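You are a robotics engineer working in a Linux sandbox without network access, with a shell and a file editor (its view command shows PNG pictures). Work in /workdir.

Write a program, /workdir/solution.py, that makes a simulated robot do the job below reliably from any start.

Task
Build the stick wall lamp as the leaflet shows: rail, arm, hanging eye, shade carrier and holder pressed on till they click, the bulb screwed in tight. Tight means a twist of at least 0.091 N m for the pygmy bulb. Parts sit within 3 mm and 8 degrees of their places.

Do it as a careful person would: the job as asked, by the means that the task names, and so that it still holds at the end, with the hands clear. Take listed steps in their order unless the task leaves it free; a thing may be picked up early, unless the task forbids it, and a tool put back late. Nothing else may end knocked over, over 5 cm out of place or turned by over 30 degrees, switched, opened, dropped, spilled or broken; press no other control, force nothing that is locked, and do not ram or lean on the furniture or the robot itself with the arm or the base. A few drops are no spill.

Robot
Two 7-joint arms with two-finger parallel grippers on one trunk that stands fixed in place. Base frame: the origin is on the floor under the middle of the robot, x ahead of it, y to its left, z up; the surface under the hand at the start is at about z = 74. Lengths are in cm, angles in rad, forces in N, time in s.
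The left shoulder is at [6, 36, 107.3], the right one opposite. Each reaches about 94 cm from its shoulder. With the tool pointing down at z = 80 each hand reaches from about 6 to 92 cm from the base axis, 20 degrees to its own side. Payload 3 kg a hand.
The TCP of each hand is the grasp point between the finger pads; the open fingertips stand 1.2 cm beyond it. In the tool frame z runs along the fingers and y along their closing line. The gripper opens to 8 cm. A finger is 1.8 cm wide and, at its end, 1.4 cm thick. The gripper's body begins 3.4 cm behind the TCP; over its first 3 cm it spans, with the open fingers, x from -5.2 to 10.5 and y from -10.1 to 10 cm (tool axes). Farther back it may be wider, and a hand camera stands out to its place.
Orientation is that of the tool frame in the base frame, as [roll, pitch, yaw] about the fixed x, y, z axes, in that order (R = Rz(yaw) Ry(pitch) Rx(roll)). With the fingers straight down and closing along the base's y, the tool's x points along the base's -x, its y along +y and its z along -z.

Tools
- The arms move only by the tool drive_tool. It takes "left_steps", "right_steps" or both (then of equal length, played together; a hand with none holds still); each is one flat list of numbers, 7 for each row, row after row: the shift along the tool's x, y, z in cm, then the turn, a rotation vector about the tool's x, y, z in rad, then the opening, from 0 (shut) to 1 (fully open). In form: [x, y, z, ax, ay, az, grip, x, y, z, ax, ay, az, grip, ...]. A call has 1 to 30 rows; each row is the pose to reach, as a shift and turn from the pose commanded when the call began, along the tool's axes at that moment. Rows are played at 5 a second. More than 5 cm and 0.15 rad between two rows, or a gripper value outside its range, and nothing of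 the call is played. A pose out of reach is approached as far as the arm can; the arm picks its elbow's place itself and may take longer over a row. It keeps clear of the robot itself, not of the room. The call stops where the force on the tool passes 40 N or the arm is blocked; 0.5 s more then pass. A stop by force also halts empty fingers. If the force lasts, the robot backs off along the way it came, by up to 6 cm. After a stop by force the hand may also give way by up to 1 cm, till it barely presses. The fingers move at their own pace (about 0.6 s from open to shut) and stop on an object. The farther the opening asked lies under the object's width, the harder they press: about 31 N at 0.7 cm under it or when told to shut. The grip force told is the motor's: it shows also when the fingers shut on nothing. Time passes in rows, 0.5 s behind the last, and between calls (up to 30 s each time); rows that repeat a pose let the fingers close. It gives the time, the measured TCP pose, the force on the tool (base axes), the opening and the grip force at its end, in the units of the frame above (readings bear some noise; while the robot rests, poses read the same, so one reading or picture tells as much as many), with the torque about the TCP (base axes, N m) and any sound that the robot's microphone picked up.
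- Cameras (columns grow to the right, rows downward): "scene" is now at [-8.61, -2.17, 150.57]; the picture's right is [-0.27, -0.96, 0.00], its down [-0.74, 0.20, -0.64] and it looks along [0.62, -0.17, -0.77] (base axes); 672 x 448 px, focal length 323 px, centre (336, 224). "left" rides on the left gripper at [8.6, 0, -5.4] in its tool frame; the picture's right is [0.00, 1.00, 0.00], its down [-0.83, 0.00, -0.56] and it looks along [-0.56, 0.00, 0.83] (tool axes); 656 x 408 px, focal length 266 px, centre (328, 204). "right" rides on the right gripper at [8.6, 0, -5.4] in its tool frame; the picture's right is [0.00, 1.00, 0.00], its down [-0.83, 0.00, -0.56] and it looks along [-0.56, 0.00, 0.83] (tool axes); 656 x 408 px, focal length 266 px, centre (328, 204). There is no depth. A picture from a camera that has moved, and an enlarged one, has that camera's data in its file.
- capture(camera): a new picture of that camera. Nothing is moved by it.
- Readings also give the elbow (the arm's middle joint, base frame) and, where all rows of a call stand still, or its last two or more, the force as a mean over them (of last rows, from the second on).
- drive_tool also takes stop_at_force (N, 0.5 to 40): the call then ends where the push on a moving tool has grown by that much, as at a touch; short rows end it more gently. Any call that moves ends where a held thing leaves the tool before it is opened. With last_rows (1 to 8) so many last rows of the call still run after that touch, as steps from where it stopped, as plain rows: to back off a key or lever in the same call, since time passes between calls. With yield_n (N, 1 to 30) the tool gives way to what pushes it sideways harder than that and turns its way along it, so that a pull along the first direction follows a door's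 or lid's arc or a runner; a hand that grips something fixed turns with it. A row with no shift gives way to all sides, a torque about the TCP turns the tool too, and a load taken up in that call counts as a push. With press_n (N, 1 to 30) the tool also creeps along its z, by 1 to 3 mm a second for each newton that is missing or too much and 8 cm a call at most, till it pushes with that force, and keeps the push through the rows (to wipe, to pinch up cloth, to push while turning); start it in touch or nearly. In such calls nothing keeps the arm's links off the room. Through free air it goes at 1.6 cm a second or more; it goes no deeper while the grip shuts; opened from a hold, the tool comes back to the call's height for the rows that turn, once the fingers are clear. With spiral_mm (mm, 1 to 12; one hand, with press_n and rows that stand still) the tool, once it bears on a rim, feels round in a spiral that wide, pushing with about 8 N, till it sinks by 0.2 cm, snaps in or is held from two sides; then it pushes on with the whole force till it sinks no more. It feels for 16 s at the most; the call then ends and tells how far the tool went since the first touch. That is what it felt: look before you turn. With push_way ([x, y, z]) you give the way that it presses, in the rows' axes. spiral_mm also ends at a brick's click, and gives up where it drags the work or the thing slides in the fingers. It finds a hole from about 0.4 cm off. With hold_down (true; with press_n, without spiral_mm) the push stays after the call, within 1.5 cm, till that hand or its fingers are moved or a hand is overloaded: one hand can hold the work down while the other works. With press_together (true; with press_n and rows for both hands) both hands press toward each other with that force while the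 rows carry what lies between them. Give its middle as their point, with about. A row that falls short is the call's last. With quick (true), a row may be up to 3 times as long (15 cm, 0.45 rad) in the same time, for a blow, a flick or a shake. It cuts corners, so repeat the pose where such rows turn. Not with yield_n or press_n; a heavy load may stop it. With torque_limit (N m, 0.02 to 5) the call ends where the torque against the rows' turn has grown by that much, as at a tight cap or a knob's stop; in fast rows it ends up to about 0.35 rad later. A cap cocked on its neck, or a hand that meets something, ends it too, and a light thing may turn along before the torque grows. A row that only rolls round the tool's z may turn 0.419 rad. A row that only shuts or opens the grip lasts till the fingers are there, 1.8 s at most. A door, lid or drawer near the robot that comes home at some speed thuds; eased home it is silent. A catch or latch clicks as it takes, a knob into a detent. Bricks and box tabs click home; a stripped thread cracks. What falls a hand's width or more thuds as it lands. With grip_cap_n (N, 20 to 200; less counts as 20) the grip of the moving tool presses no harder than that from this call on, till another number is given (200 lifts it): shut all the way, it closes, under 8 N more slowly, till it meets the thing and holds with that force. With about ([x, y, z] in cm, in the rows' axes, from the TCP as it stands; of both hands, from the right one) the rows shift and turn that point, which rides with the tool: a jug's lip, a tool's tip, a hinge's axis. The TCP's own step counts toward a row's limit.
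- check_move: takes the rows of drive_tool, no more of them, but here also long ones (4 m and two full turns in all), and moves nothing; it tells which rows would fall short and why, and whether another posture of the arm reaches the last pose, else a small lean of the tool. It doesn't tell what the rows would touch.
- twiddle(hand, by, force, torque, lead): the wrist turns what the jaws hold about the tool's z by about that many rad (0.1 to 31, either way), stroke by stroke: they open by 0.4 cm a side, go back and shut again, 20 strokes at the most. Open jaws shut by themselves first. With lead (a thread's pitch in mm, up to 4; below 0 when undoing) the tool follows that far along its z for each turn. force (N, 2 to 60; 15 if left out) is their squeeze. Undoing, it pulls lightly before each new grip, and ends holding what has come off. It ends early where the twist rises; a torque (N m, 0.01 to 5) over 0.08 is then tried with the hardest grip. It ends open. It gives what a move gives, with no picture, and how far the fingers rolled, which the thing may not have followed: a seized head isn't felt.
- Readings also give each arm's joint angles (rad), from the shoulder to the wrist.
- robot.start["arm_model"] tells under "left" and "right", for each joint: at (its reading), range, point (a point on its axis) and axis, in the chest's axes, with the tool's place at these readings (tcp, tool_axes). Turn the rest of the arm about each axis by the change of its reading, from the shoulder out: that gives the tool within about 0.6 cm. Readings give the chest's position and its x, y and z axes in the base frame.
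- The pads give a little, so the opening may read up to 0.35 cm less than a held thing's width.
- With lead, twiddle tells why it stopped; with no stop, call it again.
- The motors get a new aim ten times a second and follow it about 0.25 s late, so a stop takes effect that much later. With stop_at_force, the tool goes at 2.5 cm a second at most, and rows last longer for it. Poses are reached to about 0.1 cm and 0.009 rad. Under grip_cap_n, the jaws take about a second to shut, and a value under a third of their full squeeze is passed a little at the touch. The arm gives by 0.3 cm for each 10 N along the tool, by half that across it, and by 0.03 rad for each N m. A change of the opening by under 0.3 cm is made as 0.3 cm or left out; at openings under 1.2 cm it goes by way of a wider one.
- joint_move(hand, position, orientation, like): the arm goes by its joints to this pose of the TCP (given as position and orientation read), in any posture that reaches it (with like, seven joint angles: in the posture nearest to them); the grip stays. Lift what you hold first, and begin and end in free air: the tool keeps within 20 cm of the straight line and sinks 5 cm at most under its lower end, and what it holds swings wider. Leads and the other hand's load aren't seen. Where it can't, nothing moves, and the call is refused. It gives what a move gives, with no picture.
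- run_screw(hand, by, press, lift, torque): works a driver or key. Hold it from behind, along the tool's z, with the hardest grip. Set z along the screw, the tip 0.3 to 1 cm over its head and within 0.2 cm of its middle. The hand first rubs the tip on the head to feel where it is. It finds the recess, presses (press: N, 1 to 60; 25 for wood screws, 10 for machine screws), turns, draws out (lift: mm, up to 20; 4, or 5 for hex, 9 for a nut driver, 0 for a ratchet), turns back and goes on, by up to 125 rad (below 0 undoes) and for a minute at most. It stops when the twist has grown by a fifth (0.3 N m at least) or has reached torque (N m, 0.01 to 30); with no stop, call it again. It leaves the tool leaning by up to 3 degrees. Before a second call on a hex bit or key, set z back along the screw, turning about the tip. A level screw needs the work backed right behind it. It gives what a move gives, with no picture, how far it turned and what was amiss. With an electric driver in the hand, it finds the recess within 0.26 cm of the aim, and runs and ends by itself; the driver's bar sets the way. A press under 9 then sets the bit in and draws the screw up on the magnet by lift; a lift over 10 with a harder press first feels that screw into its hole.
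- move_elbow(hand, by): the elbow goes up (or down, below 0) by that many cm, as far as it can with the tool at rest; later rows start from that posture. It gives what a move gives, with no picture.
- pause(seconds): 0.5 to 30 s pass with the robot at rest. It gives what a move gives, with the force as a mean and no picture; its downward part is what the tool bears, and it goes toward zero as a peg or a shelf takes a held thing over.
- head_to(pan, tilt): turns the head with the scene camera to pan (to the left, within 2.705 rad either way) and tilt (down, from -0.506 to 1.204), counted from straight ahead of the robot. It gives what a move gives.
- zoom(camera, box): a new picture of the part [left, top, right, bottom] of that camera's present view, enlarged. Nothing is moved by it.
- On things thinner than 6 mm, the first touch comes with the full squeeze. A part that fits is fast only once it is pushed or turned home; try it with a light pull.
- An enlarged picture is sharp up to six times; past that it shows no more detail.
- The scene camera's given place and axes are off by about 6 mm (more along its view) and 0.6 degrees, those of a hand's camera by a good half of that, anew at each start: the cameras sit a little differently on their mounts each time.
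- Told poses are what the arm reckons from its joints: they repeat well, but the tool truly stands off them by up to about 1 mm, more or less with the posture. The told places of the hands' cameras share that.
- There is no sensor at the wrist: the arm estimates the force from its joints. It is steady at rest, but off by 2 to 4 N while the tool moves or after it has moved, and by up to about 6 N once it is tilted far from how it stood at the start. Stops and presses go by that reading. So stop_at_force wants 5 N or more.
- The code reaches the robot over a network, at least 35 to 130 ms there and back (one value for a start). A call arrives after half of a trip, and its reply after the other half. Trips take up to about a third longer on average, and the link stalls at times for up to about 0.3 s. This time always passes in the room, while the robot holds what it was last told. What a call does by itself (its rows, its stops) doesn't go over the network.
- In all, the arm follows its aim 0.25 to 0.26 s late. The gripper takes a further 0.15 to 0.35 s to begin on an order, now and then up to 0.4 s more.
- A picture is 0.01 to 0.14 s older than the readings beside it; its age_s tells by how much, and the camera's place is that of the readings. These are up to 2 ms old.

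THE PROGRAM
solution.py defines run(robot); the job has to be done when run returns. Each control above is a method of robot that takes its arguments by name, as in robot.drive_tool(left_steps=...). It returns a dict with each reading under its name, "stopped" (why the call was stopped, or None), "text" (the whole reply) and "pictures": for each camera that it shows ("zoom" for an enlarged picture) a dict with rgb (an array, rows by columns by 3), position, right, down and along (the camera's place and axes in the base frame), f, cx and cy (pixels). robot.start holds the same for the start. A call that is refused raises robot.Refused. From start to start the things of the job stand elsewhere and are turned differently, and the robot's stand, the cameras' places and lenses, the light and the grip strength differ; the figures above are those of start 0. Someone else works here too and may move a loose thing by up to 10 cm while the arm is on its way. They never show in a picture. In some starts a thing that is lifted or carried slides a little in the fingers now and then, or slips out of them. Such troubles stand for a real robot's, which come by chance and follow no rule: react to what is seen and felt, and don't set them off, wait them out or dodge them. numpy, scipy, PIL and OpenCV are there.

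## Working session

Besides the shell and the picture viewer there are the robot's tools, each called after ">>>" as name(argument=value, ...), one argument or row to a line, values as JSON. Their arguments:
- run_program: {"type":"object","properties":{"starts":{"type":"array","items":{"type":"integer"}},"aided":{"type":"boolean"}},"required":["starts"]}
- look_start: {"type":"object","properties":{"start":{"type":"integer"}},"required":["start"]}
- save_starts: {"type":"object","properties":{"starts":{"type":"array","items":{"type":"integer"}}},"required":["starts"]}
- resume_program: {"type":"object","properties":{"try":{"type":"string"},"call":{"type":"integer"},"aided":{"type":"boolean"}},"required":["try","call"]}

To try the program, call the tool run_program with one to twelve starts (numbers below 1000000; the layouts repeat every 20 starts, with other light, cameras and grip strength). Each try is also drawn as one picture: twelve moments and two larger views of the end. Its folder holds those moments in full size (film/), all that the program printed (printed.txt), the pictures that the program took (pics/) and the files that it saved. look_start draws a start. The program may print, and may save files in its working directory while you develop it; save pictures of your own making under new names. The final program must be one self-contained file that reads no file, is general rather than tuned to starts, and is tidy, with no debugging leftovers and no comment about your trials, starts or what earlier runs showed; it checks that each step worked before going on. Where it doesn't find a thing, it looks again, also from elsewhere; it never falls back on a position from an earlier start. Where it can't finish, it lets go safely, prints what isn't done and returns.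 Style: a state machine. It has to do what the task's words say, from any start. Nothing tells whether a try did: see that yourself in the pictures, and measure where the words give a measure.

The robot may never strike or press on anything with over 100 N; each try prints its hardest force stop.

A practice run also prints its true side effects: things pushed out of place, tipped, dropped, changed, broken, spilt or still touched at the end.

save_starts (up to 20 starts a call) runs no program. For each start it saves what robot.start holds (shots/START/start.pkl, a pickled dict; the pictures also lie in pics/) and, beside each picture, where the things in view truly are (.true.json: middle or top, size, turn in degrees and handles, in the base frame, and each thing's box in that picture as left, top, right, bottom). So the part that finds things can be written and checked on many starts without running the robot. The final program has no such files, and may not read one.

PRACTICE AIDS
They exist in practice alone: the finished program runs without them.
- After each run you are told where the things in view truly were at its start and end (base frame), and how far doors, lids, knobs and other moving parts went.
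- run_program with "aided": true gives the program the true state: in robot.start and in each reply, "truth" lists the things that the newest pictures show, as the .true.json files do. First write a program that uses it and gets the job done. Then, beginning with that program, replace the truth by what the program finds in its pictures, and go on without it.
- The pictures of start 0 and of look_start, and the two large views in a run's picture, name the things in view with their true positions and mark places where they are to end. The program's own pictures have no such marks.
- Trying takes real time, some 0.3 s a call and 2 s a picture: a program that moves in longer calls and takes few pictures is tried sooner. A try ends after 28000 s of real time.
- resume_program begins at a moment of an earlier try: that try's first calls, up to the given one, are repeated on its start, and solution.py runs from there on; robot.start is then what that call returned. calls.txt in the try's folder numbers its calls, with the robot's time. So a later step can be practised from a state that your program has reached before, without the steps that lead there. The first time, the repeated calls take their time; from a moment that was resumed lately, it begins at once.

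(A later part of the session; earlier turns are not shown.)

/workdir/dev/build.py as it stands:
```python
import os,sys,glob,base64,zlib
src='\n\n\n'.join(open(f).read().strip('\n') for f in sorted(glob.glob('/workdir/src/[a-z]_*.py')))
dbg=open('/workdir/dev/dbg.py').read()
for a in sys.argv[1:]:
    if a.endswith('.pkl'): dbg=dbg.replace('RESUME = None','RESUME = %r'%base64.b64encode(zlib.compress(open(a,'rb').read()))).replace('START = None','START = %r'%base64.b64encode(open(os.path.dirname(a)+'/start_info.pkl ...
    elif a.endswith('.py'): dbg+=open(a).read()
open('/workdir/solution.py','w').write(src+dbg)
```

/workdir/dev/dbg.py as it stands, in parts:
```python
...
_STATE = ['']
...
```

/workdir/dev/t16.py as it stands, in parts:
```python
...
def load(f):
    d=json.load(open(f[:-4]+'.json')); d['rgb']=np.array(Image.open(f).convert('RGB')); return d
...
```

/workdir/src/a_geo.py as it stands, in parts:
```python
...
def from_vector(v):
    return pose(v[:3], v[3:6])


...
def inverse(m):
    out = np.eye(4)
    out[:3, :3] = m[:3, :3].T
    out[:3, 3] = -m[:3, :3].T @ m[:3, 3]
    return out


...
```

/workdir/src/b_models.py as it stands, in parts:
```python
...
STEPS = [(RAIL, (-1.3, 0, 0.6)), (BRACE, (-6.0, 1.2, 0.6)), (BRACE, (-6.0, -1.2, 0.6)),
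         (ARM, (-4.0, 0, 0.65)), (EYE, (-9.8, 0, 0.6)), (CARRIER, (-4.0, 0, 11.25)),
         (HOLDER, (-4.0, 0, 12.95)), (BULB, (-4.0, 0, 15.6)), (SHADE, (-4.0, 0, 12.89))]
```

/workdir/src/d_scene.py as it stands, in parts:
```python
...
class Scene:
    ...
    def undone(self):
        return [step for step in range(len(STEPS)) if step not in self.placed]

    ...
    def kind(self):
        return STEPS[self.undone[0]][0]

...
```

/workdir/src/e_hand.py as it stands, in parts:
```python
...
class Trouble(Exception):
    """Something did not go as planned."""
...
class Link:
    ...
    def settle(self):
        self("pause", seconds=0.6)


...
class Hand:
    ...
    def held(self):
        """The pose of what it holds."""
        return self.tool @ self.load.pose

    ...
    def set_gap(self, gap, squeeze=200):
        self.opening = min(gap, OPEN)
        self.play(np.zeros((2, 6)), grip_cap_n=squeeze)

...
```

>>> resume_program(
  try="033_start19",
  call=338,
  aided=true,
)

```text
start 19: the program ran to its end; ended at 617 s after 81 calls; force stops 0; side effects: none; picture: runs/035_start19/film.png
truly, at the start (base frame, cm): slatted back plate middle [56.4, -7.0, 76.6], turned -90.0 degrees; triangle brace middle [54.9, 11.5, 79.1], turned -90.0 degrees; triangle brace middle [61.9, 11.5, 79.1], turned -90.0 degrees; drum shade middle [59.9, -36.5, 81.6], turned -90.0 degrees; notched rail middle [45.9, 13.5, 77.2], turned -90.0 degrees; forked arm middle [60.4, 22.0, 81.8], turned -90.0 degrees; hanging eye middle [49.9, 24.2, 76.5], turned -90.0 degrees; shade carrier middle [46.9, -26.0, 77.2], turned -90.0 degrees; ribbed bulb holder middle [58.9, -26.0, 78.1], turned -90.0 degrees; pygmy bulb middle [46.9, -36.5, 79.1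], turned -90.0 degrees; green craft board middle [54.4, -7.0, 76.1], turned -90.0 degrees; stick wall lamp leaflet middle [84.8, -7.4, 87.3], turned -91.0 degrees
truly, at the end (base frame, cm): slatted back plate middle [56.4, -6.9, 76.6], turned -91.0 degrees; triangle brace middle [55.2, -0.9, 79.7], turned -91.0 degrees; triangle brace middle [57.6, -0.9, 79.7], turned -91.0 degrees; drum shade middle [56.4, -2.9, 94.5], turned -90.0 degrees; notched rail middle [56.4, -5.6, 77.0], turned -91.0 degrees; forked arm middle [56.4, -2.9, 82.5], turned -91.0 degrees; hanging eye middle [56.5, 4.1, 77.1], turned -91.0 degrees; shade carrier middle [56.4, -2.9, 88.5], turned -90.0 degrees; ribbed bulb holder middle [56.4, -2.9, 91.1], turned -89.0 degrees; pygmy bulb middle [56.3, -2.9, 94.3], turned 135.0 degrees; green craft board middle [54.4, -7.0, 76.1], turned -90.0 degrees
[[56.4, -6.9], [56.4, -2.9]]
   419 finish R [-1.93  0.32  2.35  2.29 -0.26  1.09 -0.03] [50.28, 18.99, 107.94] [-0.3, 0.1, -1.9] [[56.4, -6.9], [56.4, -2.9]]
The lamp is built.
-------------------------------------------------------------------------------------------------------------------------------------------------------------------------------------------------------------------------------------------------------------------------------------------------------------------------------------------------------------------------------------------------------------------------------------------------------------------------------------------------------------------------------------------------------------------------------------------------------------------------------------------------------------------------------------------------------------------------------------------------------------------------------------------------------------------------------------------------------------------------------------------------------------------------------------------------------------------------------------------------------------------------------------------------------------------------------------------------------------------------------------------------------------------------------------------------------------------------------------------------------------------------------------------------------------------------------------------------------------------------------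-------------------------------------------------------------------------------------------------------------------------------------------------------------------------------------------------------------------------------------------------------------------------------------------------------------------------------------------------------------------------------------------------------------------------------------------------------------------------------------------------------------------------------------------------------------------------------------------------------------------------------------------------------------------------------------------------------------------------------------------------------------------------------------------------------------------------------------------------------------------------------------------------------------------------------------------------------------------------------------------------------------
real time 185 cpu 18
```

```bash
cd /workdir && grep -v '^---\| R \[' runs/035_start19/printed.txt | cut -c1-170
```

```text
   340 steady L [-1.73  0.51  2.22  2.67 -0.02  0.15 -0.58] [48.87, 9.37, 107.99] [-0.3, -0.1, -2.3] [[56.5, -7.0], [56.5, -2.9]]
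   341 steady L [-2.04  0.3   2.45  2.3  -0.22  1.08 -0.07] [50.32, 19.02, 108.03] [-1.9, -1.6, -1.6] [[56.5, -7.0], [56.5, -2.9]]
   345 steady L [-2.04  0.29  2.44  2.29 -0.21  1.09 -0.08] [50.37, 19.07, 108.01] [-2.2, -0.8, -1.7] [[56.5, -7.0], [56.5, -2.9]]
   347 steady L [-2.06 -0.39  1.99  1.94  1.12  1.92 -1.62] [53.39, 16.1, 108.04] [1.7, 3.3, -2.9] [[56.5, -7.0], [56.5, -2.9]]
   348 steady L [-2.08 -0.28  2.07  2.26  1.74  1.74 -2.39] [56.46, 13.08, 108.09] [0.2, 4.7, -4.8] [[56.5, -7.0], [56.5, -2.9]]
   349 steady L [-2.31 -0.73  2.31  2.2   1.93  1.97 -2.63] [56.37, 13.14, 91.61] [2.3, 4.2, -5.6] [[56.5, -7.0], [56.5, -2.9]]
   350 steady L [-2.16 -0.71  2.41  2.14  2.12  1.78 -2.56] [56.4, 1.04, 91.55] [0.1, 2.7, -5.3] [[56.5, -7.0], [56.5, -2.9]]
steady 3.141592653589793 shift [ 0.004  0.058 -0.087] 0.6375759523642117
   353 steady L [-2.13 -0.72  2.45  2.09  2.17  1.71 -2.54] [56.4, -2.93, 91.64] [0.1, 2.9, -4.4] [[56.5, -7.0], [56.5, -2.9]]
   354 steady L [-2.13 -0.72  2.45  2.09  2.17  1.71 -2.54] [56.4, -2.92, 91.64] [0.0, 2.8, -4.4] [[56.5, -7.0], [56.5, -2.9]]
   355 steady L [-2.13 -0.72  2.45  2.09  2.17  1.71 -2.54] [56.41, -2.92, 91.64] [0.4, 2.7, -4.2] [[56.5, -7.0], [56.5, -2.9]]
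axis [ 0.029 -0.076  0.065] 0.5475006957544861
   CHANGE call 361 pygmy bulb [56.3, -2.9, 94.3] 133.0 1 was [56.4, -2.9, 94.7] -47.0 1
   stopped the twist at the wrist rose to the torque asked for
twiddle the twist at the wrist rose to the torque asked for 9.268 6 [-4.143  1.902 19.792] [0.4, 5.5, -5.5] [1.5, -1.3, -0.2]
   stopped the twist at the wrist rose to the torque asked for
twiddle the twist at the wrist rose to the torque asked for 0.035 2 [-4.183  1.912 19.802] [0.4, 4.1, -4.9] [1.5, -1.0, 0.7]
   365 tighten L [-2.12 -0.72  2.45  2.09  2.18  1.71 -2.54] [56.45, -2.97, 91.66] [0.4, 4.3, -4.7] [[56.4, -6.9], [56.4, -2.9]]
   366 tighten L [-2.12 -0.72  2.45  2.09  2.18  1.71 -2.54] [56.45, -2.97, 91.66] [0.4, 4.1, -5.1] [[56.4, -6.9], [56.4, -2.9]]
   367 tighten L [-2.12 -0.72  2.45  2.09  2.18  1.71 -2.54] [56.45, -2.97, 91.66] [0.5, 4.3, -5.1] [[56.4, -6.9], [56.4, -2.9]]
   368 tighten L [-2.3  -0.73  2.3   2.2   1.94  1.98 -2.62] [56.44, 13.06, 91.69] [0.2, 2.9, -6.9] [[56.4, -6.9], [56.4, -2.9]]
tight 9.303 0
   370 tighten L [-2.04 -0.3   2.03  2.27  1.75  1.76 -2.38] [56.38, 13.09, 107.97] [-0.8, 3.4, -6.4] [[56.4, -6.9], [56.4, -2.9]]
   371 tighten L [-1.75 -0.02  1.94  2.06  0.61  1.35 -1.25] [53.37, 16.04, 107.97] [-1.1, 2.0, -3.1] [[56.4, -6.9], [56.4, -2.9]]
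   372 tighten L [-2.05  0.29  2.46  2.29 -0.21  1.09 -0.07] [50.34, 19.07, 107.99] [0.4, -1.1, -1.5] [[56.4, -6.9], [56.4, -2.9]]
===== shade 545.7
   375 approach L [-1.7   0.53  2.18  2.67 -0.12  0.15 -0.51] [48.79, 9.27, 107.98] [-0.4, -0.7, -2.0] [[56.4, -6.9], [56.4, -2.9]]
   376 approach L [-1.21  0.46  1.65  2.73 -0.08 -0.16 -0.65] [48.86, 9.24, 97.74] [-0.9, -1.1, -2.3] [[56.4, -6.9], [56.4, -2.9]]
plan right c0.2 lean 0.00 sw 0.99 w 5.60 at [0.  0.  9.6] -> right c0.1 lean 0.01 sw 0.97 w 5.60 at [0.  0.  9.6] 
sight [-0.015  0.     0.026  0.     0.    -0.02 ] 0.71/192
at [ 0.007 -0.013  0.022  0.     0.003 -0.004] False 8.399999999999995
gap 5.62 for 5.6
measure: slid [-0.061  0.002 -0.042 -0.     0.005  0.005] sup 0.74/219 lamp [ 0.01   1.874  0.088 -0.001 -0.003 -0.007] sup 0.58/160
off [-0.085  0.158 10.302  0.011  0.001  0.004]
measure: slid [ 0.069  0.018  0.018  0.    -0.005 -0.004] sup 0.82/180 lamp [-0.018  1.905  0.05  -0.002 -0.003 -0.005] sup 0.72/112
off [ 0.037 -0.035  1.958 -0.003  0.004 -0.001]
in [-0.045  0.022  0.029 -0.003  0.004 -0.002] [0.2, -0.3, 6.3] 5
inspect (array([-0.028,  0.055, -0.032, -0.001,  0.005, -0.01 ]), '0.77/194') lamp [-0.17   1.904 -0.004] 0.64
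   409 review L [-1.33  0.3   1.8   2.62 -0.06  0.15 -0.55] [49.9, 9.6, 97.77] [-2.7, -0.2, -4.6] [[56.4, -6.9], [56.4, -2.9]]
   410 review L [-0.71  0.33  1.17  2.63 -0.01 -0.05 -0.63] [49.85, 9.59, 90.63] [0.0, 0.2, -3.3] [[56.4, -6.9], [56.4, -2.9]]
inspect (array([ 0.004,  0.008, -0.044,  0.006, -0.007,  0.001]), '0.80/32') (array([-0.075, -0.008, -0.002,  0.004,  0.002,  0.003]), '0.80/37') lamp [-0.148  1.921 -0.0
   415 finish L [-1.74  0.45  2.24  2.52 -0.21  0.46 -0.38] [49.87, 9.58, 108.02] [-1.1, 2.2, -3.9] [[56.4, -6.9], [56.4, -2.9]]
   416 finish L [-1.93  0.33  2.35  2.29 -0.26  1.09 -0.03] [50.26, 19.02, 107.96] [-0.6, -0.2, -2.1] [[56.4, -6.9], [56.4, -2.9]]
The lamp is built.
real time 185 cpu 18
```

```bash
cd /workdir && cat > dev/x7.py <<'E'

# ---- practice only: lets chosen parts fall once, to exercise the recovery
DROPS = 3; SEED = 0
_play0 = Hand.play
_D = {}
def _play(self, steps, **o):
    if 'rng' not in _D:
        _D['rng'] = np.random.default_rng(int(abs(self.mount[:3, 3].sum() + self.board[:3, 3].sum()) * 1e4) + SEED)
        _D['todo'] = set(map(int, _D['rng'].choice(9, DROPS, replace=False))) if isinstance(DROPS, int) else set(DROPS)
        print('DROPS', [STEPS[k][0].name for k in sorted(_D['todo'])])
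    rng = _D['rng']
    if self.load and _STATE[0] == 'carry' and self.scene.undone[0] in _D['todo']:
        at = inverse(self.board) @ self.aim @ from_vector(steps[-1]) @ self.load.pose
        last = np.linalg.norm((at - self.scene.home)[:2, 3]) < 1
        if last or rng.random() < 0.5:
            _D['todo'].discard(self.scene.undone[0])
            _play0(self, steps[:1 + int(rng.random() * 0.8 * len(steps))], **o)
            self.scene.last_seen, self.load = self.held[:3, 3], None
            self.set_gap(self.gap + 0.8); self.link.settle()
            print('FORCED', self.scene.kind.name, self.scene.last_seen, 'call', _CALLS[0])
            raise Trouble('dropped on purpose')
    return _play0(self, steps, **o)
Hand.play = _play
E
python3 dev/build.py dev/x7.py; cat > dev/brief.sh <<'E'
#!/bin/bash
# brief.sh RUNPREFIX [extra pattern]
for r in /workdir/runs/$1*; do echo "## $(basename $r)"; grep -v '^ *$' $r/printed.txt | grep "Setback\|Not done\|built\|Error\|pop\|FORCED\|DROPS\|  spot\|closer\|^unwind\|${2:-zzzz}" | grep -v "on purpose" | cut -c1-${W:-170} | uniq -c | cut -c6-; done
E
```

```text
(no output)
```

>>> run_program(
  starts=[0,1,2,3,4,5],
  aided=true,
)

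```text
start 0: the program ran to its end; ended at 2235 s after 1417 calls; force stops 0; side effects: none; picture: runs/036_start0/film.png
truly, at the start (base frame, cm): slatted back plate middle [52.9, -13.6, 76.6], turned -92.0 degrees; triangle brace middle [52.2, 5.0, 79.1], turned -92.0 degrees; triangle brace middle [59.1, 4.7, 79.1], turned -92.0 degrees; drum shade middle [55.1, -43.2, 81.6], turned -92.0 degrees; notched rail middle [43.2, 7.4, 77.2], turned -92.0 degrees; forked arm middle [58.1, 15.2, 81.8], turned -92.0 degrees; hanging eye middle [47.7, 17.9, 76.5], turned -92.0 degrees; shade carrier middle [42.6, -32.1, 77.2], turned -92.0 degrees; ribbed bulb holder middle [54.5, -32.7, 78.1], turned -92.0 degrees; pygmy bulb middle [42.1, -42.6, 79.1], turned -92.0 degrees; green craft board middle [50.9, -13.5, 76.1], turned -92.0 degrees; stick wall lamp leaflet middle [81.0, -12.3, 87.3], turned -89.0 degrees
truly, at the end (base frame, cm): slatted back plate middle [52.9, -13.7, 76.6], turned -92.0 degrees; triangle brace middle [52.0, -7.7, 79.7], turned -92.0 degrees; triangle brace middle [54.4, -7.8, 79.7], turned -92.0 degrees; drum shade middle [55.1, -43.2, 81.6], turned -92.0 degrees; notched rail middle [53.0, -12.4, 77.0], turned -92.0 degrees; forked arm middle [58.1, 15.3, 81.8], turned -93.0 degrees; hanging eye middle [47.7, 17.9, 76.5], turned -92.0 degrees; shade carrier middle [42.6, -32.1, 77.2], turned -92.0 degrees; ribbed bulb holder middle [54.5, -32.7, 78.1], turned -92.0 degrees; pygmy bulb middle [42.1, -42.6, 79.1], turned -92.0 degrees; green craft board middle [50.9, -13.5, 76.1], turned -92.0 degrees
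-3.129  0.006] 0.35/182
  spot [ 1.2 27.2 -1.9] 1 None
===== arm 2226.1
Setback: there is no way to take the arm
Not done: arm, hanging eye, shade carrier, holder, bulb, shade
----------------------------------------------------------------------------------------------------------------------------------------------------------------------------------------------------------------------------------------------------------------------------------------------------------------------------------------------------------------------------------------------------------------------------------------------------------------------------------------------------------------------------------------------------------------------------------------------------------------------------------------------------------------------------------------------------------------------------------------------------------------------------------------------------------------------------------------------------------------------------------------------------------------------------------------------------------------------------------------------------------------------------------------------------------------------------------------------------------------------------------------------------------------------------------------------------------------------------------------------------------------------------------------------------------------------------------------------------------------------------------------------------------------------------------------------------------------------------------------------------------------------------------------------------------------------------------------------------------------------------------------------------------------------------------------------------------------------------------------------------------------------------------------------------------------------------------------------------------------------------------------------------------------------------------------------------------------------------------------------------------------------------------------------------------------------------------------------------------------------------------------------------------------------------------------------------------------------------------------------------------------------------------------------------------------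----------------------------------------------------------------------------
real time 1817 cpu 600

start 1: the program ran to its end; ended at 1723 s after 1133 calls; force stops 0; side effects: none; picture: runs/036_start1/film.png
truly, at the start (base frame, cm): slatted back plate middle [51.9, -6.7, 76.6], turned -91.0 degrees; triangle brace middle [50.8, 11.8, 79.1], turned -91.0 degrees; triangle brace middle [57.8, 11.7, 79.1], turned -91.0 degrees; drum shade middle [54.8, -36.3, 81.6], turned -91.0 degrees; notched rail middle [41.8, 14.0, 77.2], turned -91.0 degrees; forked arm middle [56.5, 22.2, 81.8], turned -91.0 degrees; hanging eye middle [46.1, 24.6, 76.5], turned -91.0 degrees; shade carrier middle [42.0, -25.5, 77.2], turned -91.0 degrees; ribbed bulb holder middle [54.0, -25.8, 78.1], turned -91.0 degrees; pygmy bulb middle [41.8, -36.0, 79.1], turned -91.0 degrees; stick wall lamp leaflet middle [80.4, -11.6, 87.3], turned -99.0 degrees; green craft board middle [49.9, -6.7, 76.1], turned -91.0 degrees
truly, at the end (base frame, cm): slatted back plate middle [51.9, -6.8, 76.6], turned -93.0 degrees; triangle brace middle [51.0, -0.7, 79.7], turned -93.0 degrees; triangle brace middle [53.3, -0.8, 79.7], turned -93.0 degrees; drum shade middle [52.1, -2.7, 94.5], turned -92.0 degrees; notched rail middle [51.9, -5.5, 77.0], turned -93.0 degrees; forked arm middle [52.0, -2.8, 82.5], turned -92.0 degrees; hanging eye middle [52.4, 4.2, 77.1], turned -93.0 degrees; shade carrier middle [52.0, -2.8, 88.5], turned -92.0 degrees; ribbed bulb holder middle [52.0, -2.8, 91.1], turned -91.0 degrees; pygmy bulb middle [52.0, -2.7, 94.3], turned 121.0 degrees; green craft board middle [49.9, -6.7, 76.1], turned -91.0 degrees
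,  0.001, -0.03 ,  0.005, -0.004,  0.001]), '0.80/32') (array([ 0.007,  0.044, -0.041,  0.006, -0.005,  0.   ]), '0.74/38') lamp [ 0.051  1.906 -0.024] 0.70
The lamp is built.
----------------------------------------------------------------------------------------------------------------------------------------------------------------------------------------------------------------------------------------------------------------------------------------------------------------------------------------------------------------------------------------------------------------------------------------------------------------------------------------------------------------------------------------------------------------------------------------------------------------------------------------------------------------------------------------------------------------------------------------------------------------------------------------------------------------------------------------------------------------------------------------------------------------------------------------------------------------------------------------------------------------------------------------------------------------------------------------------------------------------------------------------------------------------------------------------------------------------------------------------------------------------------------------------------------------------------------------------------------------------------------------------------------------------------------------------------------------------------------------------------------------------------------------------------------------------------------------------------------------------------------------------------------------------------------------------------------------------------------------------------------------------------------------------------------------------------------------------------------------------------------------------------------------------------------------------------------------------------------------------------------------------------------------------------------------------------------------------------------------------------------------------------------------------------------------------------------------------------------------------------------------------------------------------------------------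----------------------------------------------------------------------------
real time 1531 cpu 295

start 2: the program ran to its end; ended at 1431 s after 1023 calls; force stops 0; side effects: none; picture: runs/036_start2/film.png
truly, at the start (base frame, cm): slatted back plate middle [61.8, -15.0, 76.6], turned -93.0 degrees; triangle brace middle [61.4, 3.5, 79.1], turned -93.0 degrees; triangle brace middle [68.4, 3.1, 79.1], turned -93.0 degrees; drum shade middle [63.5, -44.7, 81.6], turned -93.0 degrees; notched rail middle [52.5, 6.1, 77.2], turned -93.0 degrees; forked arm middle [67.5, 13.7, 81.8], turned -93.0 degrees; hanging eye middle [57.2, 16.5, 76.5], turned -93.0 degrees; shade carrier middle [51.1, -33.4, 77.2], turned -93.0 degrees; ribbed bulb holder middle [63.1, -34.1, 78.1], turned -93.0 degrees; pygmy bulb middle [50.5, -43.9, 79.1], turned -93.0 degrees; green craft board middle [59.8, -14.9, 76.1], turned -93.0 degrees
truly, at the end (base frame, cm): slatted back plate middle [61.8, -15.1, 76.6], turned -93.0 degrees; triangle brace middle [61.0, -6.9, 80.3], turned -92.0 degrees; triangle brace middle [63.4, -9.2, 79.7], turned -94.0 degrees; drum shade middle [63.5, -44.7, 81.6], turned -93.0 degrees; notched rail middle [61.9, -13.8, 77.0], turned -93.0 degrees; forked arm middle [67.5, 13.7, 81.8], turned -93.0 degrees; hanging eye middle [57.2, 16.5, 76.5], turned -93.0 degrees; shade carrier middle [51.1, -33.4, 77.2], turned -93.0 degrees; ribbed bulb holder middle [63.1, -34.2, 78.1], turned -93.0 degrees; pygmy bulb middle [50.5, -43.9, 79.1], turned -93.0 degrees; green craft board middle [59.8, -14.9, 76.1], turned -93.0 degrees
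] 0.42/93
  spot [-11.6  27.2  -1.9] 1 None
===== brace 1424.3
Setback: there is no way to take the brace
Not done: brace, arm, hanging eye, shade carrier, holder, bulb, shade
----------------------------------------------------------------------------------------------------------------------------------------------------------------------------------------------------------------------------------------------------------------------------------------------------------------------------------------------------------------------------------------------------------------------------------------------------------------------------------------------------------------------------------------------------------------------------------------------------------------------------------------------------------------------------------------------------------------------------------------------------------------------------------------------------------------------------------------------------------------------------------------------------------------------------------------------------------------------------------------------------------------------------------------------------------------------------------------------------------------------------------------------------------------------------------------------------------------------------------------------------------------------------------------------------------------------------------------------------------------------------------------------------------------------------------------------------------------------------------------------------------------------------------------------------------------------------------------------------------------------------------------------------------------------------------------------------------------------------------------------------------------------------------------------------------------------------------------------------------------------------------------------------------------------------------------------------------------------------------------------------------------------------------------------------------------------------------------------------------------------------------------------------------------------------------------------------------------------------------------------------------------------------------------------------------------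----------------------------------------------------------------------------
real time 1206 cpu 328

start 3: the program ran to its end; ended at 2124 s after 1540 calls; force stops 1, the hardest at 40 N; side effects: wl bulb is still touched; picture: runs/036_start3/film.png
truly, at the start (base frame, cm): slatted back plate middle [51.6, -8.2, 76.6], turned -94.0 degrees; triangle brace middle [51.4, 10.4, 79.1], turned -94.0 degrees; triangle brace middle [58.3, 9.9, 79.1], turned -94.0 degrees; drum shade middle [53.2, -37.9, 81.6], turned -94.0 degrees; notched rail middle [42.5, 12.9, 77.2], turned -94.0 degrees; forked arm middle [57.5, 20.5, 81.8], turned -94.0 degrees; hanging eye middle [47.2, 23.4, 76.5], turned -94.0 degrees; shade carrier middle [40.9, -26.5, 77.2], turned -94.0 degrees; ribbed bulb holder middle [52.9, -27.3, 78.1], turned -94.0 degrees; pygmy bulb middle [40.2, -37.0, 79.1], turned -94.0 degrees; green craft board middle [49.6, -8.1, 76.1], turned -94.0 degrees; stick wall lamp leaflet middle [82.9, -1.1, 87.3], turned -77.0 degrees
truly, at the end (base frame, cm): slatted back plate middle [51.6, -8.1, 76.6], turned -94.0 degrees; triangle brace middle [50.8, -2.0, 79.7], turned -94.0 degrees; triangle brace middle [53.2, -2.2, 79.7], turned -93.0 degrees; drum shade middle [53.2, -37.9, 81.6], turned -94.0 degrees; notched rail middle [51.7, -6.8, 77.0], turned -94.0 degrees; forked arm middle [51.9, -4.0, 82.5], turned 86.0 degrees; hanging eye middle [52.3, 3.0, 77.1], turned -93.0 degrees; shade carrier middle [51.9, -4.0, 88.5], turned -94.0 degrees; ribbed bulb holder middle [51.8, -4.0, 91.1], turned -95.0 degrees; pygmy bulb middle [43.9, -33.7, 106.8], turned -44.0 degrees; green craft board middle [49.7, -8.1, 76.1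], turned -94.0 degrees
arch: lamp [-0.166  1.939  0.021 -0.    -0.001  0.004] 0.58
Setback: there is no room to set the bulb down
Setback: there is no room to set the bulb down
Not done: bulb, shade
----------------------------------------------------------------------------------------------------------------------------------------------------------------------------------------------------------------------------------------------------------------------------------------------------------------------------------------------------------------------------------------------------------------------------------------------------------------------------------------------------------------------------------------------------------------------------------------------------------------------------------------------------------------------------------------------------------------------------------------------------------------------------------------------------------------------------------------------------------------------------------------------------------------------------------------------------------------------------------------------------------------------------------------------------------------------------------------------------------------------------------------------------------------------------------------------------------------------------------------------------------------------------------------------------------------------------------------------------------------------------------------------------------------------------------------------------------------------------------------------------------------------------------------------------------------------------------------------------------------------------------------------------------------------------------------------------------------------------------------------------------------------------------------------------------------------------------------------------------------------------------------------------------------------------------------------------------------------------------------------------------------------------------------------------------------------------------------------------------------------------------------------------------------------------------------------------------------------------------------------------------------------------------------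----------------------------------------------------------------------------------------------------
real time 1755 cpu 389

start 4: the program ran to its end; ended at 819 s after 589 calls; force stops 0; side effects: none; picture: runs/036_start4/film.png
truly, at the start (base frame, cm): slatted back plate middle [56.2, -0.6, 76.6], turned -92.0 degrees; triangle brace middle [55.3, 18.0, 79.1], turned -92.0 degrees; triangle brace middle [62.3, 17.7, 79.1], turned -92.0 degrees; drum shade middle [58.7, -30.2, 81.6], turned -92.0 degrees; notched rail middle [46.4, 20.3, 77.2], turned -92.0 degrees; forked arm middle [61.2, 28.3, 81.8], turned -92.0 degrees; hanging eye middle [50.7, 30.9, 76.5], turned -92.0 degrees; shade carrier middle [46.0, -19.2, 77.2], turned -92.0 degrees; ribbed bulb holder middle [58.0, -19.7, 78.1], turned -92.0 degrees; pygmy bulb middle [45.7, -29.7, 79.1], turned -92.0 degrees; green craft board middle [54.2, -0.5, 76.1], turned -92.0 degrees; stick wall lamp leaflet middle [85.5, 3.2, 87.3], turned -84.0 degrees
truly, at the end (base frame, cm): slatted back plate middle [59.0, 2.5, 76.6], turned -99.0 degrees; triangle brace middle [58.8, 8.6, 79.7], turned -99.0 degrees; triangle brace middle [61.1, 8.3, 79.7], turned -99.0 degrees; drum shade middle [58.7, -30.2, 81.6], turned -92.0 degrees; notched rail middle [59.2, 3.8, 77.0], turned -99.0 degrees; forked arm middle [59.6, 6.5, 82.5], turned -99.0 degrees; hanging eye middle [60.7, 13.4, 77.1], turned -99.0 degrees; shade carrier middle [45.4, 7.9, 77.2], turned -167.0 degrees; ribbed bulb holder middle [58.0, -19.7, 78.1], turned -92.0 degrees; pygmy bulb middle [45.7, -29.7, 79.1], turned -92.0 degrees; green craft board middle [54.2, -0.5, 76.1], turned -92.0 degrees
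 inf
Setback: the board's grid was not made out
unwind left [ 0.433  0.607  0.365  1.918 -0.534  1.251 -0.225] 0.042140468227424746
Not done: shade carrier, holder, bulb, shade
---------------------------------------------------------------------------------------------------------------------------------------------------------------------------------------------------------------------------------------------------------------------------------------------------------------------------------------------------------------------------------------------------------------------------------------------------------------------------------------------------------------------------------------------------------------------------------------------------------------------------------------------------------------------------------------------------------------------------------------------------------------------------------------------------------------------------------------------------------------------------------------------------------------------------------------------------------------------------------------------------------------------------------------------------------------------------------------------------------------------------------------------------------------------------------------------------------------------------------------------------------------------------------------------------------------------------------------------------------------------------------------------------------------------------------------------------------------------------------------------------------------------------------------------------------------------------------------------------------------------------------------------------------------------------------------------------------------------------------------------------------------------------------------------------------------------------------------------------------------------------------------------------------------------------------------------------------------------------------------------------------------------------------------------------------------------------------------------------------------------------------------------------------------------------------------------------------------------------------------------------------------------------------------------------------------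-----------------------------------------------------------------------------
real time 764 cpu 188

start 5: the program ran to its end; ended at 3652 s after 2351 calls; force stops 0; side effects: none; picture: runs/036_start5/film.png
truly, at the start (base frame, cm): slatted back plate middle [56.9, -8.8, 76.6], turned -93.0 degrees; triangle brace middle [56.3, 9.7, 79.1], turned -93.0 degrees; triangle brace middle [63.3, 9.3, 79.1], turned -93.0 degrees; drum shade middle [58.8, -38.5, 81.6], turned -93.0 degrees; notched rail middle [47.5, 12.2, 77.2], turned -93.0 degrees; forked arm middle [62.4, 19.9, 81.8], turned -93.0 degrees; hanging eye middle [52.0, 22.7, 76.5], turned -93.0 degrees; shade carrier middle [46.4, -27.3, 77.2], turned -93.0 degrees; ribbed bulb holder middle [58.4, -27.9, 78.1], turned -93.0 degrees; pygmy bulb middle [45.8, -37.8, 79.1], turned -93.0 degrees; green craft board middle [54.9, -8.7, 76.1], turned -93.0 degrees
truly, at the end (base frame, cm): slatted back plate middle [57.1, -8.8, 76.6], turned -93.0 degrees; triangle brace middle [56.2, -2.7, 79.7], turned -93.0 degrees; triangle brace middle [58.6, -2.8, 79.7], turned -93.0 degrees; drum shade middle [75.8, -16.8, 76.9], turned 5.0 degrees; notched rail middle [57.2, -7.5, 77.0], turned -93.0 degrees; forked arm middle [57.3, -4.8, 82.5], turned -93.0 degrees; hanging eye middle [57.7, 2.2, 77.1], turned -94.0 degrees; shade carrier middle [57.3, -4.8, 88.5], turned -93.0 degrees; ribbed bulb holder middle [57.3, -4.8, 91.1], turned -91.0 degrees; pygmy bulb middle [57.3, -4.7, 94.3], turned 126.0 degrees; green craft board middle [54.9, -8.7, 76.1], turned -93.0 degrees
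971,  0.247, -1.916]), '0.58/918')
  closer [ 1.284 20.424  1.029  1.448  1.126  1.597] 0.62/1843
===== shade 3636.3
Setback: there is no way to take the shade
Not done: shade
----------------------------------------------------------------------------------------------------------------------------------------------------------------------------------------------------------------------------------------------------------------------------------------------------------------------------------------------------------------------------------------------------------------------------------------------------------------------------------------------------------------------------------------------------------------------------------------------------------------------------------------------------------------------------------------------------------------------------------------------------------------------------------------------------------------------------------------------------------------------------------------------------------------------------------------------------------------------------------------------------------------------------------------------------------------------------------------------------------------------------------------------------------------------------------------------------------------------------------------------------------------------------------------------------------------------------------------------------------------------------------------------------------------------------------------------------------------------------------------------------------------------------------------------------------------------------------------------------------------------------------------------------------------------------------------------------------------------------------------------------------------------------------------------------------------------------------------------------------------------------------------------------------------------------------------------------------------------------------------------------------------------------------------------------------------------------------------------------------------------------------------------------------------------------------------------------------------------------------------------------------------------------------------------------------------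----------------------------------------------------------------------------
real time 2904 cpu 962
```

```bash
cd /workdir && for r in runs/036*; do echo "## $r"; grep "Setback\|Not done\|built\|Error\|pop\|FORCED\|closer\|^plan\|hand over\|^calib.*inf" $r/printed.txt | grep -v "on purpose" | awk '/FORCED/{f=1} f' | cut -c1-150 | awk '{k=substr($0,1,32); if (n[k]++<2) print}' | head -${N:-26}; done
```

```text
## runs/036_start0
FORCED arm [-29.042   5.986   4.579] call 164
  closer [-22.851  25.444   8.169   0.227  -3.018   0.813] 0.49/250
  closer [-34.945 -14.436   1.135  -1.559   1.499  -1.031] 0.31/181
  closer [-5.481 21.817  8.987 -0.074  3.118  0.177] 0.37/170
Setback: there is no way to take the arm
  closer [-11.855  23.997   9.954   0.32   -2.992   0.811] 0.26/418
  closer [16.918 23.414 -2.125  0.506 -0.054 -1.801] 0.34/145
Setback: the arm was not found
  closer [-22.502  23.901   9.127   2.784   0.274  -0.056] 0.33/245
  closer [-11.87   24.173  10.323   2.6     0.303  -0.039] 0.26/421
Setback: the arm was not found
  closer [-22.584  24.415   9.234   2.606   0.268  -0.031] 0.28/400
  closer [-11.846  24.008  10.258   2.601   0.287  -0.036] 0.29/421
  closer [16.668 23.171 -2.271 -0.057 -0.46   1.299] 0.33/146
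  closer [-11.831  23.916  10.003   0.329  -2.991   0.813] 0.28/420
  closer [11.85  21.79   8.835 -1.896 -2.259 -0.122] 0.33/158
  closer [-22.342  18.994  -1.327  -0.044  -0.642  -2.878] 0.26/366
  closer [-12.56   21.336  -1.532  -0.339  -0.028   0.013] 0.32/207
  closer [12.887 21.124  8.516  2.118  2.056  0.51 ] 0.33/156
  closer [-12.761  24.443  10.404   0.083   3.084  -0.34 ] 0.39/235
  closer [ 6.19  21.915 -3.049 -0.08  -0.123 -1.518] 0.43/208
Setback: there is no way to take the arm
  closer [ 5.915 23.111 -2.588  0.095 -0.103  1.578] 0.42/178
  closer [11.424 21.292  8.869 -2.117  2.105  0.279] 0.36/154
  closer [-5.336 22.498  8.693  0.139 -3.129  0.006] 0.35/182
Not done: arm, hanging eye, shade carrier, holder, bulb, shade
## runs/036_start1
FORCED rail [-15.71   -5.95    5.756] call 64
  closer [-15.673  -5.867   0.071   0.031  -0.      0.002] 0.72/330
plan left c3.3 lean 0.03 sw 0.97 w 0.95 at [0.  0.  1.4] -> left c0.2 lean 0.00 sw 0.97 w 0.95 at [0.  0.  1.4] 
Setback: the fingers met something at the rail
  closer [-15.69   -5.898   0.048   0.014   0.      0.002] 0.76/327
plan left c3.6 lean 0.15 sw 0.97 w 0.95 at [0.  0.  1.6] -> left c0.4 lean 0.15 sw 0.97 w 0.95 at [0.  0.  1.6] 
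Setback: the fingers met something at the rail
  closer [-15.672  -5.887   0.032   0.011   0.      0.003] 0.70/327
plan left c3.8 lean 0.15 sw 0.97 w 0.95 at [0.  0.  1.6] -> left c0.4 lean 0.15 sw 0.97 w 0.95 at [0.  0.  1.6] 
  closer [-15.67   -5.89    0.044   0.01   -0.001   0.002] 0.75/327
plan left c4.1 lean 0.30 sw 0.97 w 0.95 at [0.  0.  1.7] -> left c0.8 lean 0.30 sw 0.97 w 0.95 at [0.  0.  1.7] 
plan left c1.0 lean 0.15 sw 0.97 w 0.35 at [1.6 0.  6. ] -> left c0.4 lean 0.15 sw 0.97 w 0.35 at [1.6 0.  6. ] 
Setback: no free way for the left hand
FORCED brace [-9.049  2.125 25.999] call 548
  closer [-12.152   2.387   2.543   0.061  -2.223   0.025] 0.77/235
plan left c2.0 lean 0.30 sw 0.92 w 0.35 at [2.  0.  0.6] -> right c0.1 lean 0.00 sw 0.97 w 0.35 at [1.6 0.  6. ] [13.  -9.  13.4 -1.2 -0.2 -1.6]
hand over [-0.048  0.097  0.191  0.    -0.009 -0.001] 0.81/25
hand over [-0.083 -0.016 -0.01   0.001  0.014 -0.001] 0.82/23
plan left c0.2 lean 0.00 sw 0.97 w 0.35 at [1.6 0.  6. ] -> left c0.1 lean 0.00 sw 0.97 w 0.35 at [1.6 0.  6. ] 
plan left c0.2 lean 0.00 sw 0.97 w 1.82 at [0.  0.  9.8] -> left c0.1 lean 0.00 sw 0.97 w 1.82 at [0.  0.  9.8] 
plan left c1.2 lean 0.30 sw 0.97 w 1.12 at [-0.2  0.   1.7] -> left c0.9 lean 0.30 sw 0.97 w 1.12 at [-0.2  0.   1.7] 
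FORCED hanging eye [-25.034  -3.002   3.608] call 786
  closer [-24.915  -2.903  -0.005  -0.004   0.015  -0.004] 0.68/166
plan left c1.1 lean 0.29 sw 0.98 w 1.12 at [-0.2  0.   1.7] -> left c0.9 lean 0.30 sw 0.97 w 1.12 at [-0.2  0.   1.7] 
plan right c3.7 lean 0.00 sw 0.97 w 5.71 at [0.  0.  1.8] -> right c0.1 lean 0.00 sw 0.97 w 5.71 at [0.  0.  1.8] 
plan right c0.5 lean 0.00 sw 0.19 w 2.90 at [0.  0.  3.3] -> right c0.2 lean 0.00 sw 0.19 w 2.90 at [0.  0.  3.3] 
## runs/036_start2
FORCED brace [-9.205  0.72   3.43 ] call 131
  closer [-26.674 -13.853   0.043   1.695  -0.036  -2.625] 0.33/194
  closer [ 8.595 26.951 -2.848 -0.112 -0.276  1.145] 0.45/47
Setback: there is no way to take the brace
  closer [ 7.105 23.428  5.88  -1.643  2.33  -0.046] 0.36/124
Setback: the brace was not found
  closer [ 9.2   25.328 -1.344 -0.085 -0.173  1.257] 0.46/91
Setback: there is no way to take the brace
  closer [10.124 25.563 -1.435  0.102 -0.057  1.588] 0.44/92
  closer [10.207 24.95  -1.223 -0.022  0.091  1.631] 0.36/103
Setback: the brace was not found
  closer [ 6.978 25.53  -0.855  0.23  -0.546  1.684] 0.34/82
  closer [10.023 23.569 -2.14  -0.356  0.522  1.581] 0.34/58
  closer [ 9.129 25.27  -1.326 -0.107 -0.131  1.252] 0.42/93
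Not done: brace, arm, hanging eye, shade carrier, holder, bulb, shade
## runs/036_start3
FORCED arm [-26.715   5.604   8.131] call 165
  closer [-26.672   5.61    0.017   0.005   0.     -3.141] 0.69/288
plan left c0.2 lean 0.00 sw 0.97 w 1.82 at [0.  0.  9.8] -> left c0.1 lean 0.00 sw 0.97 w 1.82 at [0.  0.  9.8] 
Setback: the arm slipped out of the left hand
  closer [-26.578   6.07    0.914  -1.569  -0.04   -0.012] 0.65/530
plan left c2.6 lean 0.03 sw -0.62 w 0.91 at [ 0.  -0.4  3.5] -> right c0.1 lean 0.00 sw 0.97 w 1.82 at [0.  0.  9.8] [-20.6 -10.7  12.2  -1.2  -0.2  -
hand over [ 0.    -0.052 -0.057 -0.002  0.002  0.001] 0.84/50
hand over [ 0.032  0.003 -0.064  0.001  0.001  0.001] 0.81/63
plan left c1.2 lean 0.30 sw 0.96 w 1.12 at [-0.2  0.   1.7] -> left c0.9 lean 0.30 sw 0.97 w 1.12 at [-0.2  0.   1.7] 
plan right c3.8 lean 0.00 sw 0.97 w 5.71 at [0.  0.  1.8] -> right c0.1 lean 0.00 sw 0.97 w 5.71 at [0.  0.  1.8] 
FORCED shade carrier [11.904 -4.669  3.498] call 470
  closer [11.917 -4.653  0.005  0.001 -0.001  1.571] 0.72/541
plan right c0.4 lean 0.00 sw 0.97 w 5.71 at [0.  0.  1.8] -> right c0.1 lean 0.00 sw 0.97 w 5.71 at [0.  0.  1.8] 
plan right c0.6 lean 0.00 sw 0.18 w 2.90 at [0.  0.  3.3] -> right c0.2 lean 0.00 sw 0.19 w 2.90 at [0.  0.  3.3] 
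Setback: the holder does not go in
plan right c1.1 lean 0.00 sw 0.25 w 2.45 at [0.  0.  4.4] -> right c0.1 lean 0.00 sw 0.97 w 2.45 at [0.  0.  4.4] 
FORCED bulb [ 0.109  0.799 19.699] call 717
  closer [ 0.043 -1.504  1.252  1.567  0.28  -0.248] 0.56/166
plan right c3.2 lean 0.30 sw -0.58 w 2.45 at [-0.1  0.4  4.5] -> None 
  closer [-3.255 -8.894  0.643  0.061  1.413  0.163] 0.57/162
Setback: there is no way to take the bulb
  closer [-3.248 -8.886  0.618 -1.335  0.876 -1.518] 0.60/162
Setback: there is no way to take the bulb
  closer [-3.3   -8.898  0.602 -0.146  1.407 -0.086] 0.55/162
plan left c2.6 lean 0.30 sw 0.92 w 2.45 at [-0.2 -0.   4. ] -> None 
Setback: there is no room to set the bulb down
## runs/036_start4
FORCED rail [-3.533  0.761  5.756] call 64
  closer [-3.459  0.783  1.201  0.01   0.002 -0.003] 0.69/327
plan left c0.1 lean 0.01 sw 0.97 w 0.95 at [0.  0.  1.4] -> left c0.1 lean 0.00 sw 0.97 w 0.95 at [0.  0.  1.4] 
plan left c1.0 lean 0.15 sw 0.97 w 0.35 at [1.6 0.  6. ] -> left c0.4 lean 0.15 sw 0.98 w 0.35 at [1.6 0.  6. ] 
plan left c0.2 lean 0.00 sw 0.97 w 0.35 at [1.6 0.  6. ] -> left c0.1 lean 0.00 sw 0.98 w 0.35 at [1.6 0.  6. ] 
plan left c0.1 lean 0.00 sw 0.97 w 1.82 at [0.  0.  9.8] -> left c0.1 lean 0.00 sw 0.98 w 1.82 at [0.  0.  9.8] 
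plan left c1.1 lean 0.30 sw 0.96 w 1.12 at [-0.2  0.   1.7] -> left c0.9 lean 0.30 sw 0.98 w 1.12 at [-0.2  0.   1.7] 
plan right c3.4 lean 0.00 sw 0.97 w 5.71 at [0.  0.  1.8] -> right c0.1 lean 0.00 sw 0.96 w 5.71 at [0.  0.  1.8] 
FORCED shade carrier [-1.293  1.006 13.504] call 343
  closer [-1.01  -1.785  3.225 -2.72  -1.57   0.003] 0.68/321
plan left c7.0 lean 0.60 sw 3.07 w 5.71 at [-1.   0.   0.9] -> None 
Setback: there is no room to set the shade carrier down
calib left 0 [54.222 -0.472 75.956 -0.     0.001 -1.603] [-0.023 -0.302 -0.11  -0.008  0.003  0.002] inf
Setback: the board's grid was not made out
calib left 0 [54.222 -0.472 75.956 -0.     0.001 -1.603] [-0.023 -0.302 -0.11  -0.008  0.003  0.002] inf
Setback: the board's grid was not made out
Not done: shade carrier, holder, bulb, shade
## runs/036_start5
FORCED rail [-6.097 -0.531  5.828] call 62
  closer [-5.997 -0.562  0.572  0.009  0.001  0.001] 0.71/297
plan left c2.9 lean 0.01 sw 0.97 w 0.93 at [4.6 0.  1.3] -> None 
  closer [-3.973 -8.959 -0.01   0.021 -0.001  0.   ] 0.82/291
plan left c0.2 lean 0.02 sw 0.97 w 0.95 at [0.  0.  1.4] -> left c0.2 lean 0.00 sw 0.97 w 0.95 at [0.  0.  1.4] 
Setback: the fingers did not close on the rail
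  closer [ 5.918 -8.764  0.111  0.013 -0.001 -0.006] 0.61/332
plan right c0.3 lean 0.01 sw 0.96 w 0.95 at [0.  0.  1.4] -> right c0.1 lean 0.00 sw 0.97 w 0.95 at [0.  0.  1.4] 
Setback: there is no way to take the brace
plan left c1.0 lean 0.15 sw 0.97 w 0.35 at [1.6 0.  6. ] -> left c0.4 lean 0.15 sw 0.97 w 0.35 at [1.6 0.  6. ] 
Setback: there is no place from which to see the braces
plan left c0.1 lean 0.00 sw 0.97 w 0.35 at [1.6 0.  6. ] -> left c0.1 lean 0.00 sw 0.97 w 0.35 at [1.6 0.  6. ] 
plan left c0.1 lean 0.00 sw 0.95 w 1.82 at [0.  0.  9.8] -> left c0.1 lean 0.00 sw 0.97 w 1.82 at [0.  0.  9.8] 
plan left c1.1 lean 0.30 sw 0.97 w 1.12 at [-0.2  0.   1.7] -> left c0.8 lean 0.30 sw 0.97 w 1.12 at [-0.2  0.   1.7] 
FORCED hanging eye [-12.135   1.203   3.542] call 681
  closer [-12.057   1.215  -0.001   0.006  -0.01   -0.003] 0.64/160
plan left c0.9 lean 0.31 sw 0.97 w 1.12 at [-0.2  0.   1.7] -> left c0.8 lean 0.30 sw 0.97 w 1.12 at [-0.2  0.   1.7] 
plan right c3.5 lean 0.00 sw 0.97 w 5.71 at [0.  0.  1.8] -> right c0.1 lean 0.00 sw 0.98 w 5.71 at [0.  0.  1.8] 
FORCED shade carrier [12.039 -4.51   3.6  ] call 823
  closer [12.638 -3.656  0.659  0.44   0.438  1.516] 0.50/494
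  closer [12.637 -3.651  0.639  0.003  0.56  -0.011] 0.54/492
  closer [12.611 -3.641  0.66  -0.436  0.446 -1.533] 0.56/524
plan right c2.3 lean 0.11 sw 0.96 w 5.71 at [0.  0.  1.8] -> right c1.2 lean 0.45 sw 0.98 w 5.71 at [0.  0.  1.8] 
plan right c0.5 lean 0.00 sw 0.19 w 2.90 at [0.  0.  3.3] -> right c0.2 lean 0.00 sw 0.19 w 2.90 at [0.  0.  3.3] 
plan right c0.6 lean 0.00 sw 0.31 w 2.45 at [0.  0.  4.4] -> right c0.1 lean 0.00 sw 0.98 w 2.45 at [0.  0.  4.4] 
plan right c0.2 lean 0.00 sw 0.96 w 5.60 at [0.  0.  9.6] -> right c0.1 lean 0.00 sw 0.98 w 5.60 at [0.  0.  9.6] 
```

```bash
cd /workdir && sed -n '/FORCED rail/,/===== brace/p' runs/036_start1/printed.txt | grep -v "^calib\|^   [a-z ]* 0\.[0-9]*/\|^search\|^hunt" | cut -c1-220 | head -50; sed -n '/===== brace/,/FORCED brace/p' runs/036_start1/printed.txt | grep -v "^calib\|^   [a-z ]* 0\.[0-9]*/\|^search\|^hunt" | cut -c1-220 | head -30
```

```text
FORCED rail [-15.71   -5.95    5.756] call 64
Setback: dropped on purpose
===== rail 156.9
  spot [-15.6  -6.    0. ] 4 (array([-15.678,  -5.816,   0.046,   0.073,   0.001,   0.003]), '0.68/176')
  closer [-15.673  -5.867   0.071   0.031  -0.      0.002] 0.72/330
===== rail 240.6
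plan left c3.3 lean 0.03 sw 0.97 w 0.95 at [0.  0.  1.4] -> left c0.2 lean 0.00 sw 0.97 w 0.95 at [0.  0.  1.4] 
sight [ 0.018  0.023 -0.005  0.     0.     0.001] 0.83/29
Setback: the fingers met something at the rail
===== rail 323.1
  spot [-15.6  -6.    0. ] 4 (array([-15.693,  -5.89 ,   0.044,   0.014,   0.002,   0.002]), '0.70/164')
  closer [-15.69   -5.898   0.048   0.014   0.      0.002] 0.76/327
===== rail 405.0
plan left c3.6 lean 0.15 sw 0.97 w 0.95 at [0.  0.  1.6] -> left c0.4 lean 0.15 sw 0.97 w 0.95 at [0.  0.  1.6] 
sight [ 0.029  0.014 -0.005  0.    -0.    -0.   ] 0.82/31
Setback: the fingers met something at the rail
===== rail 484.4
  spot [-15.6  -6.    0. ] 4 (array([-15.676,  -5.905,   0.074,   0.014,  -0.003,   0.002]), '0.66/164')
  closer [-15.672  -5.887   0.032   0.011   0.      0.003] 0.70/327
===== rail 565.8
plan left c3.8 lean 0.15 sw 0.97 w 0.95 at [0.  0.  1.6] -> left c0.4 lean 0.15 sw 0.97 w 0.95 at [0.  0.  1.6] 
sight [-0.005 -0.022 -0.001  0.    -0.    -0.001] 0.86/27
Setback: the fingers met something at the rail
===== rail 647.5
  spot [-15.6  -6.    0. ] 4 (array([-15.671,  -5.902,   0.091,   0.01 ,  -0.005,   0.001]), '0.69/164')
  closer [-15.67   -5.89    0.044   0.01   -0.001   0.002] 0.75/327
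===== rail 732.4
plan left c4.1 lean 0.30 sw 0.97 w 0.95 at [0.  0.  1.7] -> left c0.8 lean 0.30 sw 0.97 w 0.95 at [0.  0.  1.7] 
sight [ 0.03   0.026 -0.005  0.     0.     0.001] 0.79/32
at [-0.173  0.003  0.135 -0.003 -0.002  0.002] True 0.23419975264258283
gap 0.9 for 0.95
measure: slid [ 0.008  0.081 -0.032  0.001 -0.002 -0.003] sup 0.75/37 lamp [ 0.022  1.98   0.046 -0.    -0.001 -0.002] sup 0.74/104
off [-0.007  0.107  1.809  0.    -0.003  0.001]
in [ 0.078 -0.06   0.159  0.    -0.003  0.001] [0.2, -1.3, -0.3] 0
press False [ 0.073  0.019  0.109  0.    -0.001  0.003] [-3.4, 0.8, 13.2] 0
press False [ 0.076  0.031  0.109  0.001 -0.003  0.003] [-2.4, 1.3, 17.1] 0
   heard snap 492 drive_tool
press False [ 0.074 -0.004  0.039 -0.002 -0.001  0.003] [-6.1, 0.4, 23.9] 1
inspect (array([-0.028,  0.007,  0.003,  0.007,  0.001,  0.   ]), '0.79/62') lamp [0.123 2.1   0.   ] 0.67
===== brace 774.9
===== brace 774.9
unwind right [-1.936  0.501  1.929  2.998 -0.543  0.052 -0.497] 0.11839464882943143
plan left c1.0 lean 0.15 sw 0.97 w 0.35 at [1.6 0.  6. ] -> left c0.4 lean 0.15 sw 0.97 w 0.35 at [1.6 0.  6. ] 
sight [0.029 0.046 0.001 0.    0.    0.003] 0.83/40
at [-0.024  0.022  0.029  0.006  0.    -0.003] False 4.675991624601035
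gap 0.33 for 0.35
   check row 2, 3 (row 2: the arm would meet the other arm; short by 2.2 cm and 0.0 rad; another posture of the arm reaches the last pose)
Setback: no free way for the left hand
   CHANGE call 522 triangle brace [57.9, 11.5, 105.2] -91.0 0 was [57.9, 11.6, 82.6] -91.0 0
   CHANGE call 523 triangle brace [45.5, 20.0, 104.9] -36.0 8 was [57.9, 11.5, 105.2] -91.0 0
   heard thud 547 drive_tool
FORCED brace [-9.049  2.125 25.999] call 548
===== brace 904.4
  spot [-14.    2.8   0. ] 4 (array([-12.146,   2.375,   2.573,   0.058,  -2.226,   0.026]), '0.76/130')
  closer [-12.152   2.387   2.543   0.061  -2.223   0.025] 0.77/235
===== brace 981.0
plan left c2.0 lean 0.30 sw 0.92 w 0.35 at [2.  0.  0.6] -> right c0.1 lean 0.00 sw 0.97 w 0.35 at [1.6 0.  6. ] [13.  -9.  13.4 -1.2 -0.2 -1.6]
sight [-0.01   0.    -0.017 -0.001 -0.     0.001] 0.86/31
at [-0.016 -0.086 -0.048  0.002  0.     0.002] False 2.3626960827137786
gap 0.35 for 0.35
hand over [-0.048  0.097  0.191  0.    -0.009 -0.001] 0.81/25
hand over [-0.083 -0.016 -0.01   0.001  0.014 -0.001] 0.82/23
gap 0.33 for 0.35
   check row 3, 4 (row 3: joint 5 at its end (1 is at the shoulder); short by 12.4 cm and 3.002 rad; another posture of the arm reaches the last pose)
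unwind left [-0.531 -0.857  1.96   2.403 -1.908  0.698 -0.438] 0.0
measure: slid [-0.037 -0.084  0.014  0.001  0.017 -0.001] sup 0.69/41 lamp [ 0.057  2.08  -0.042 -0.001 -0.     0.001] sup 0.73/206
off [ 0.107  0.083  1.629  0.003 -0.018  0.001]
in [ 0.015 -0.023 -0.06  -0.004 -0.004  0.001] [0.7, -0.9, 5.4] 1
inspect (array([-0.036, -0.046, -0.011, -0.001, -0.001,  0.005]), '0.76/37') lamp [0.048 2.054 0.003] 0.71
inspect (array([ 0.004, -0.01 , -0.041,  0.006, -0.006,  0.003]), '0.73/44') lamp [0.025 2.017 0.002] 0.71
```

```bash
cd /workdir && ls runs/036_start1/o0* | head; python3 -c "
import cv2,glob,numpy as np
f=sorted(glob.glob('runs/036_start1/o0*'))
a=cv2.imread(f[1]); b=cv2.imread(f[2]); print(f[1],f[2],a.shape,b.shape)
im=np.hstack([a,b]); cv2.imwrite('v/a.jpg',np.vstack([im[:,:im.shape[1]//2],im[:,im.shape[1]//2:]]))"
```

```text
runs/036_start1/o01_rail.jpg
runs/036_start1/o02_hunt.jpg
runs/036_start1/o03_rail.jpg
runs/036_start1/o04_hunt.jpg
runs/036_start1/o05_rail.jpg
runs/036_start1/o06_hunt.jpg
runs/036_start1/o07_rail.jpg
runs/036_start1/o08_hunt.jpg
runs/036_start1/o09_rail.jpg
runs/036_start1/o02_hunt.jpg runs/036_start1/o03_rail.jpg (408, 1968, 3) (408, 656, 3)
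```

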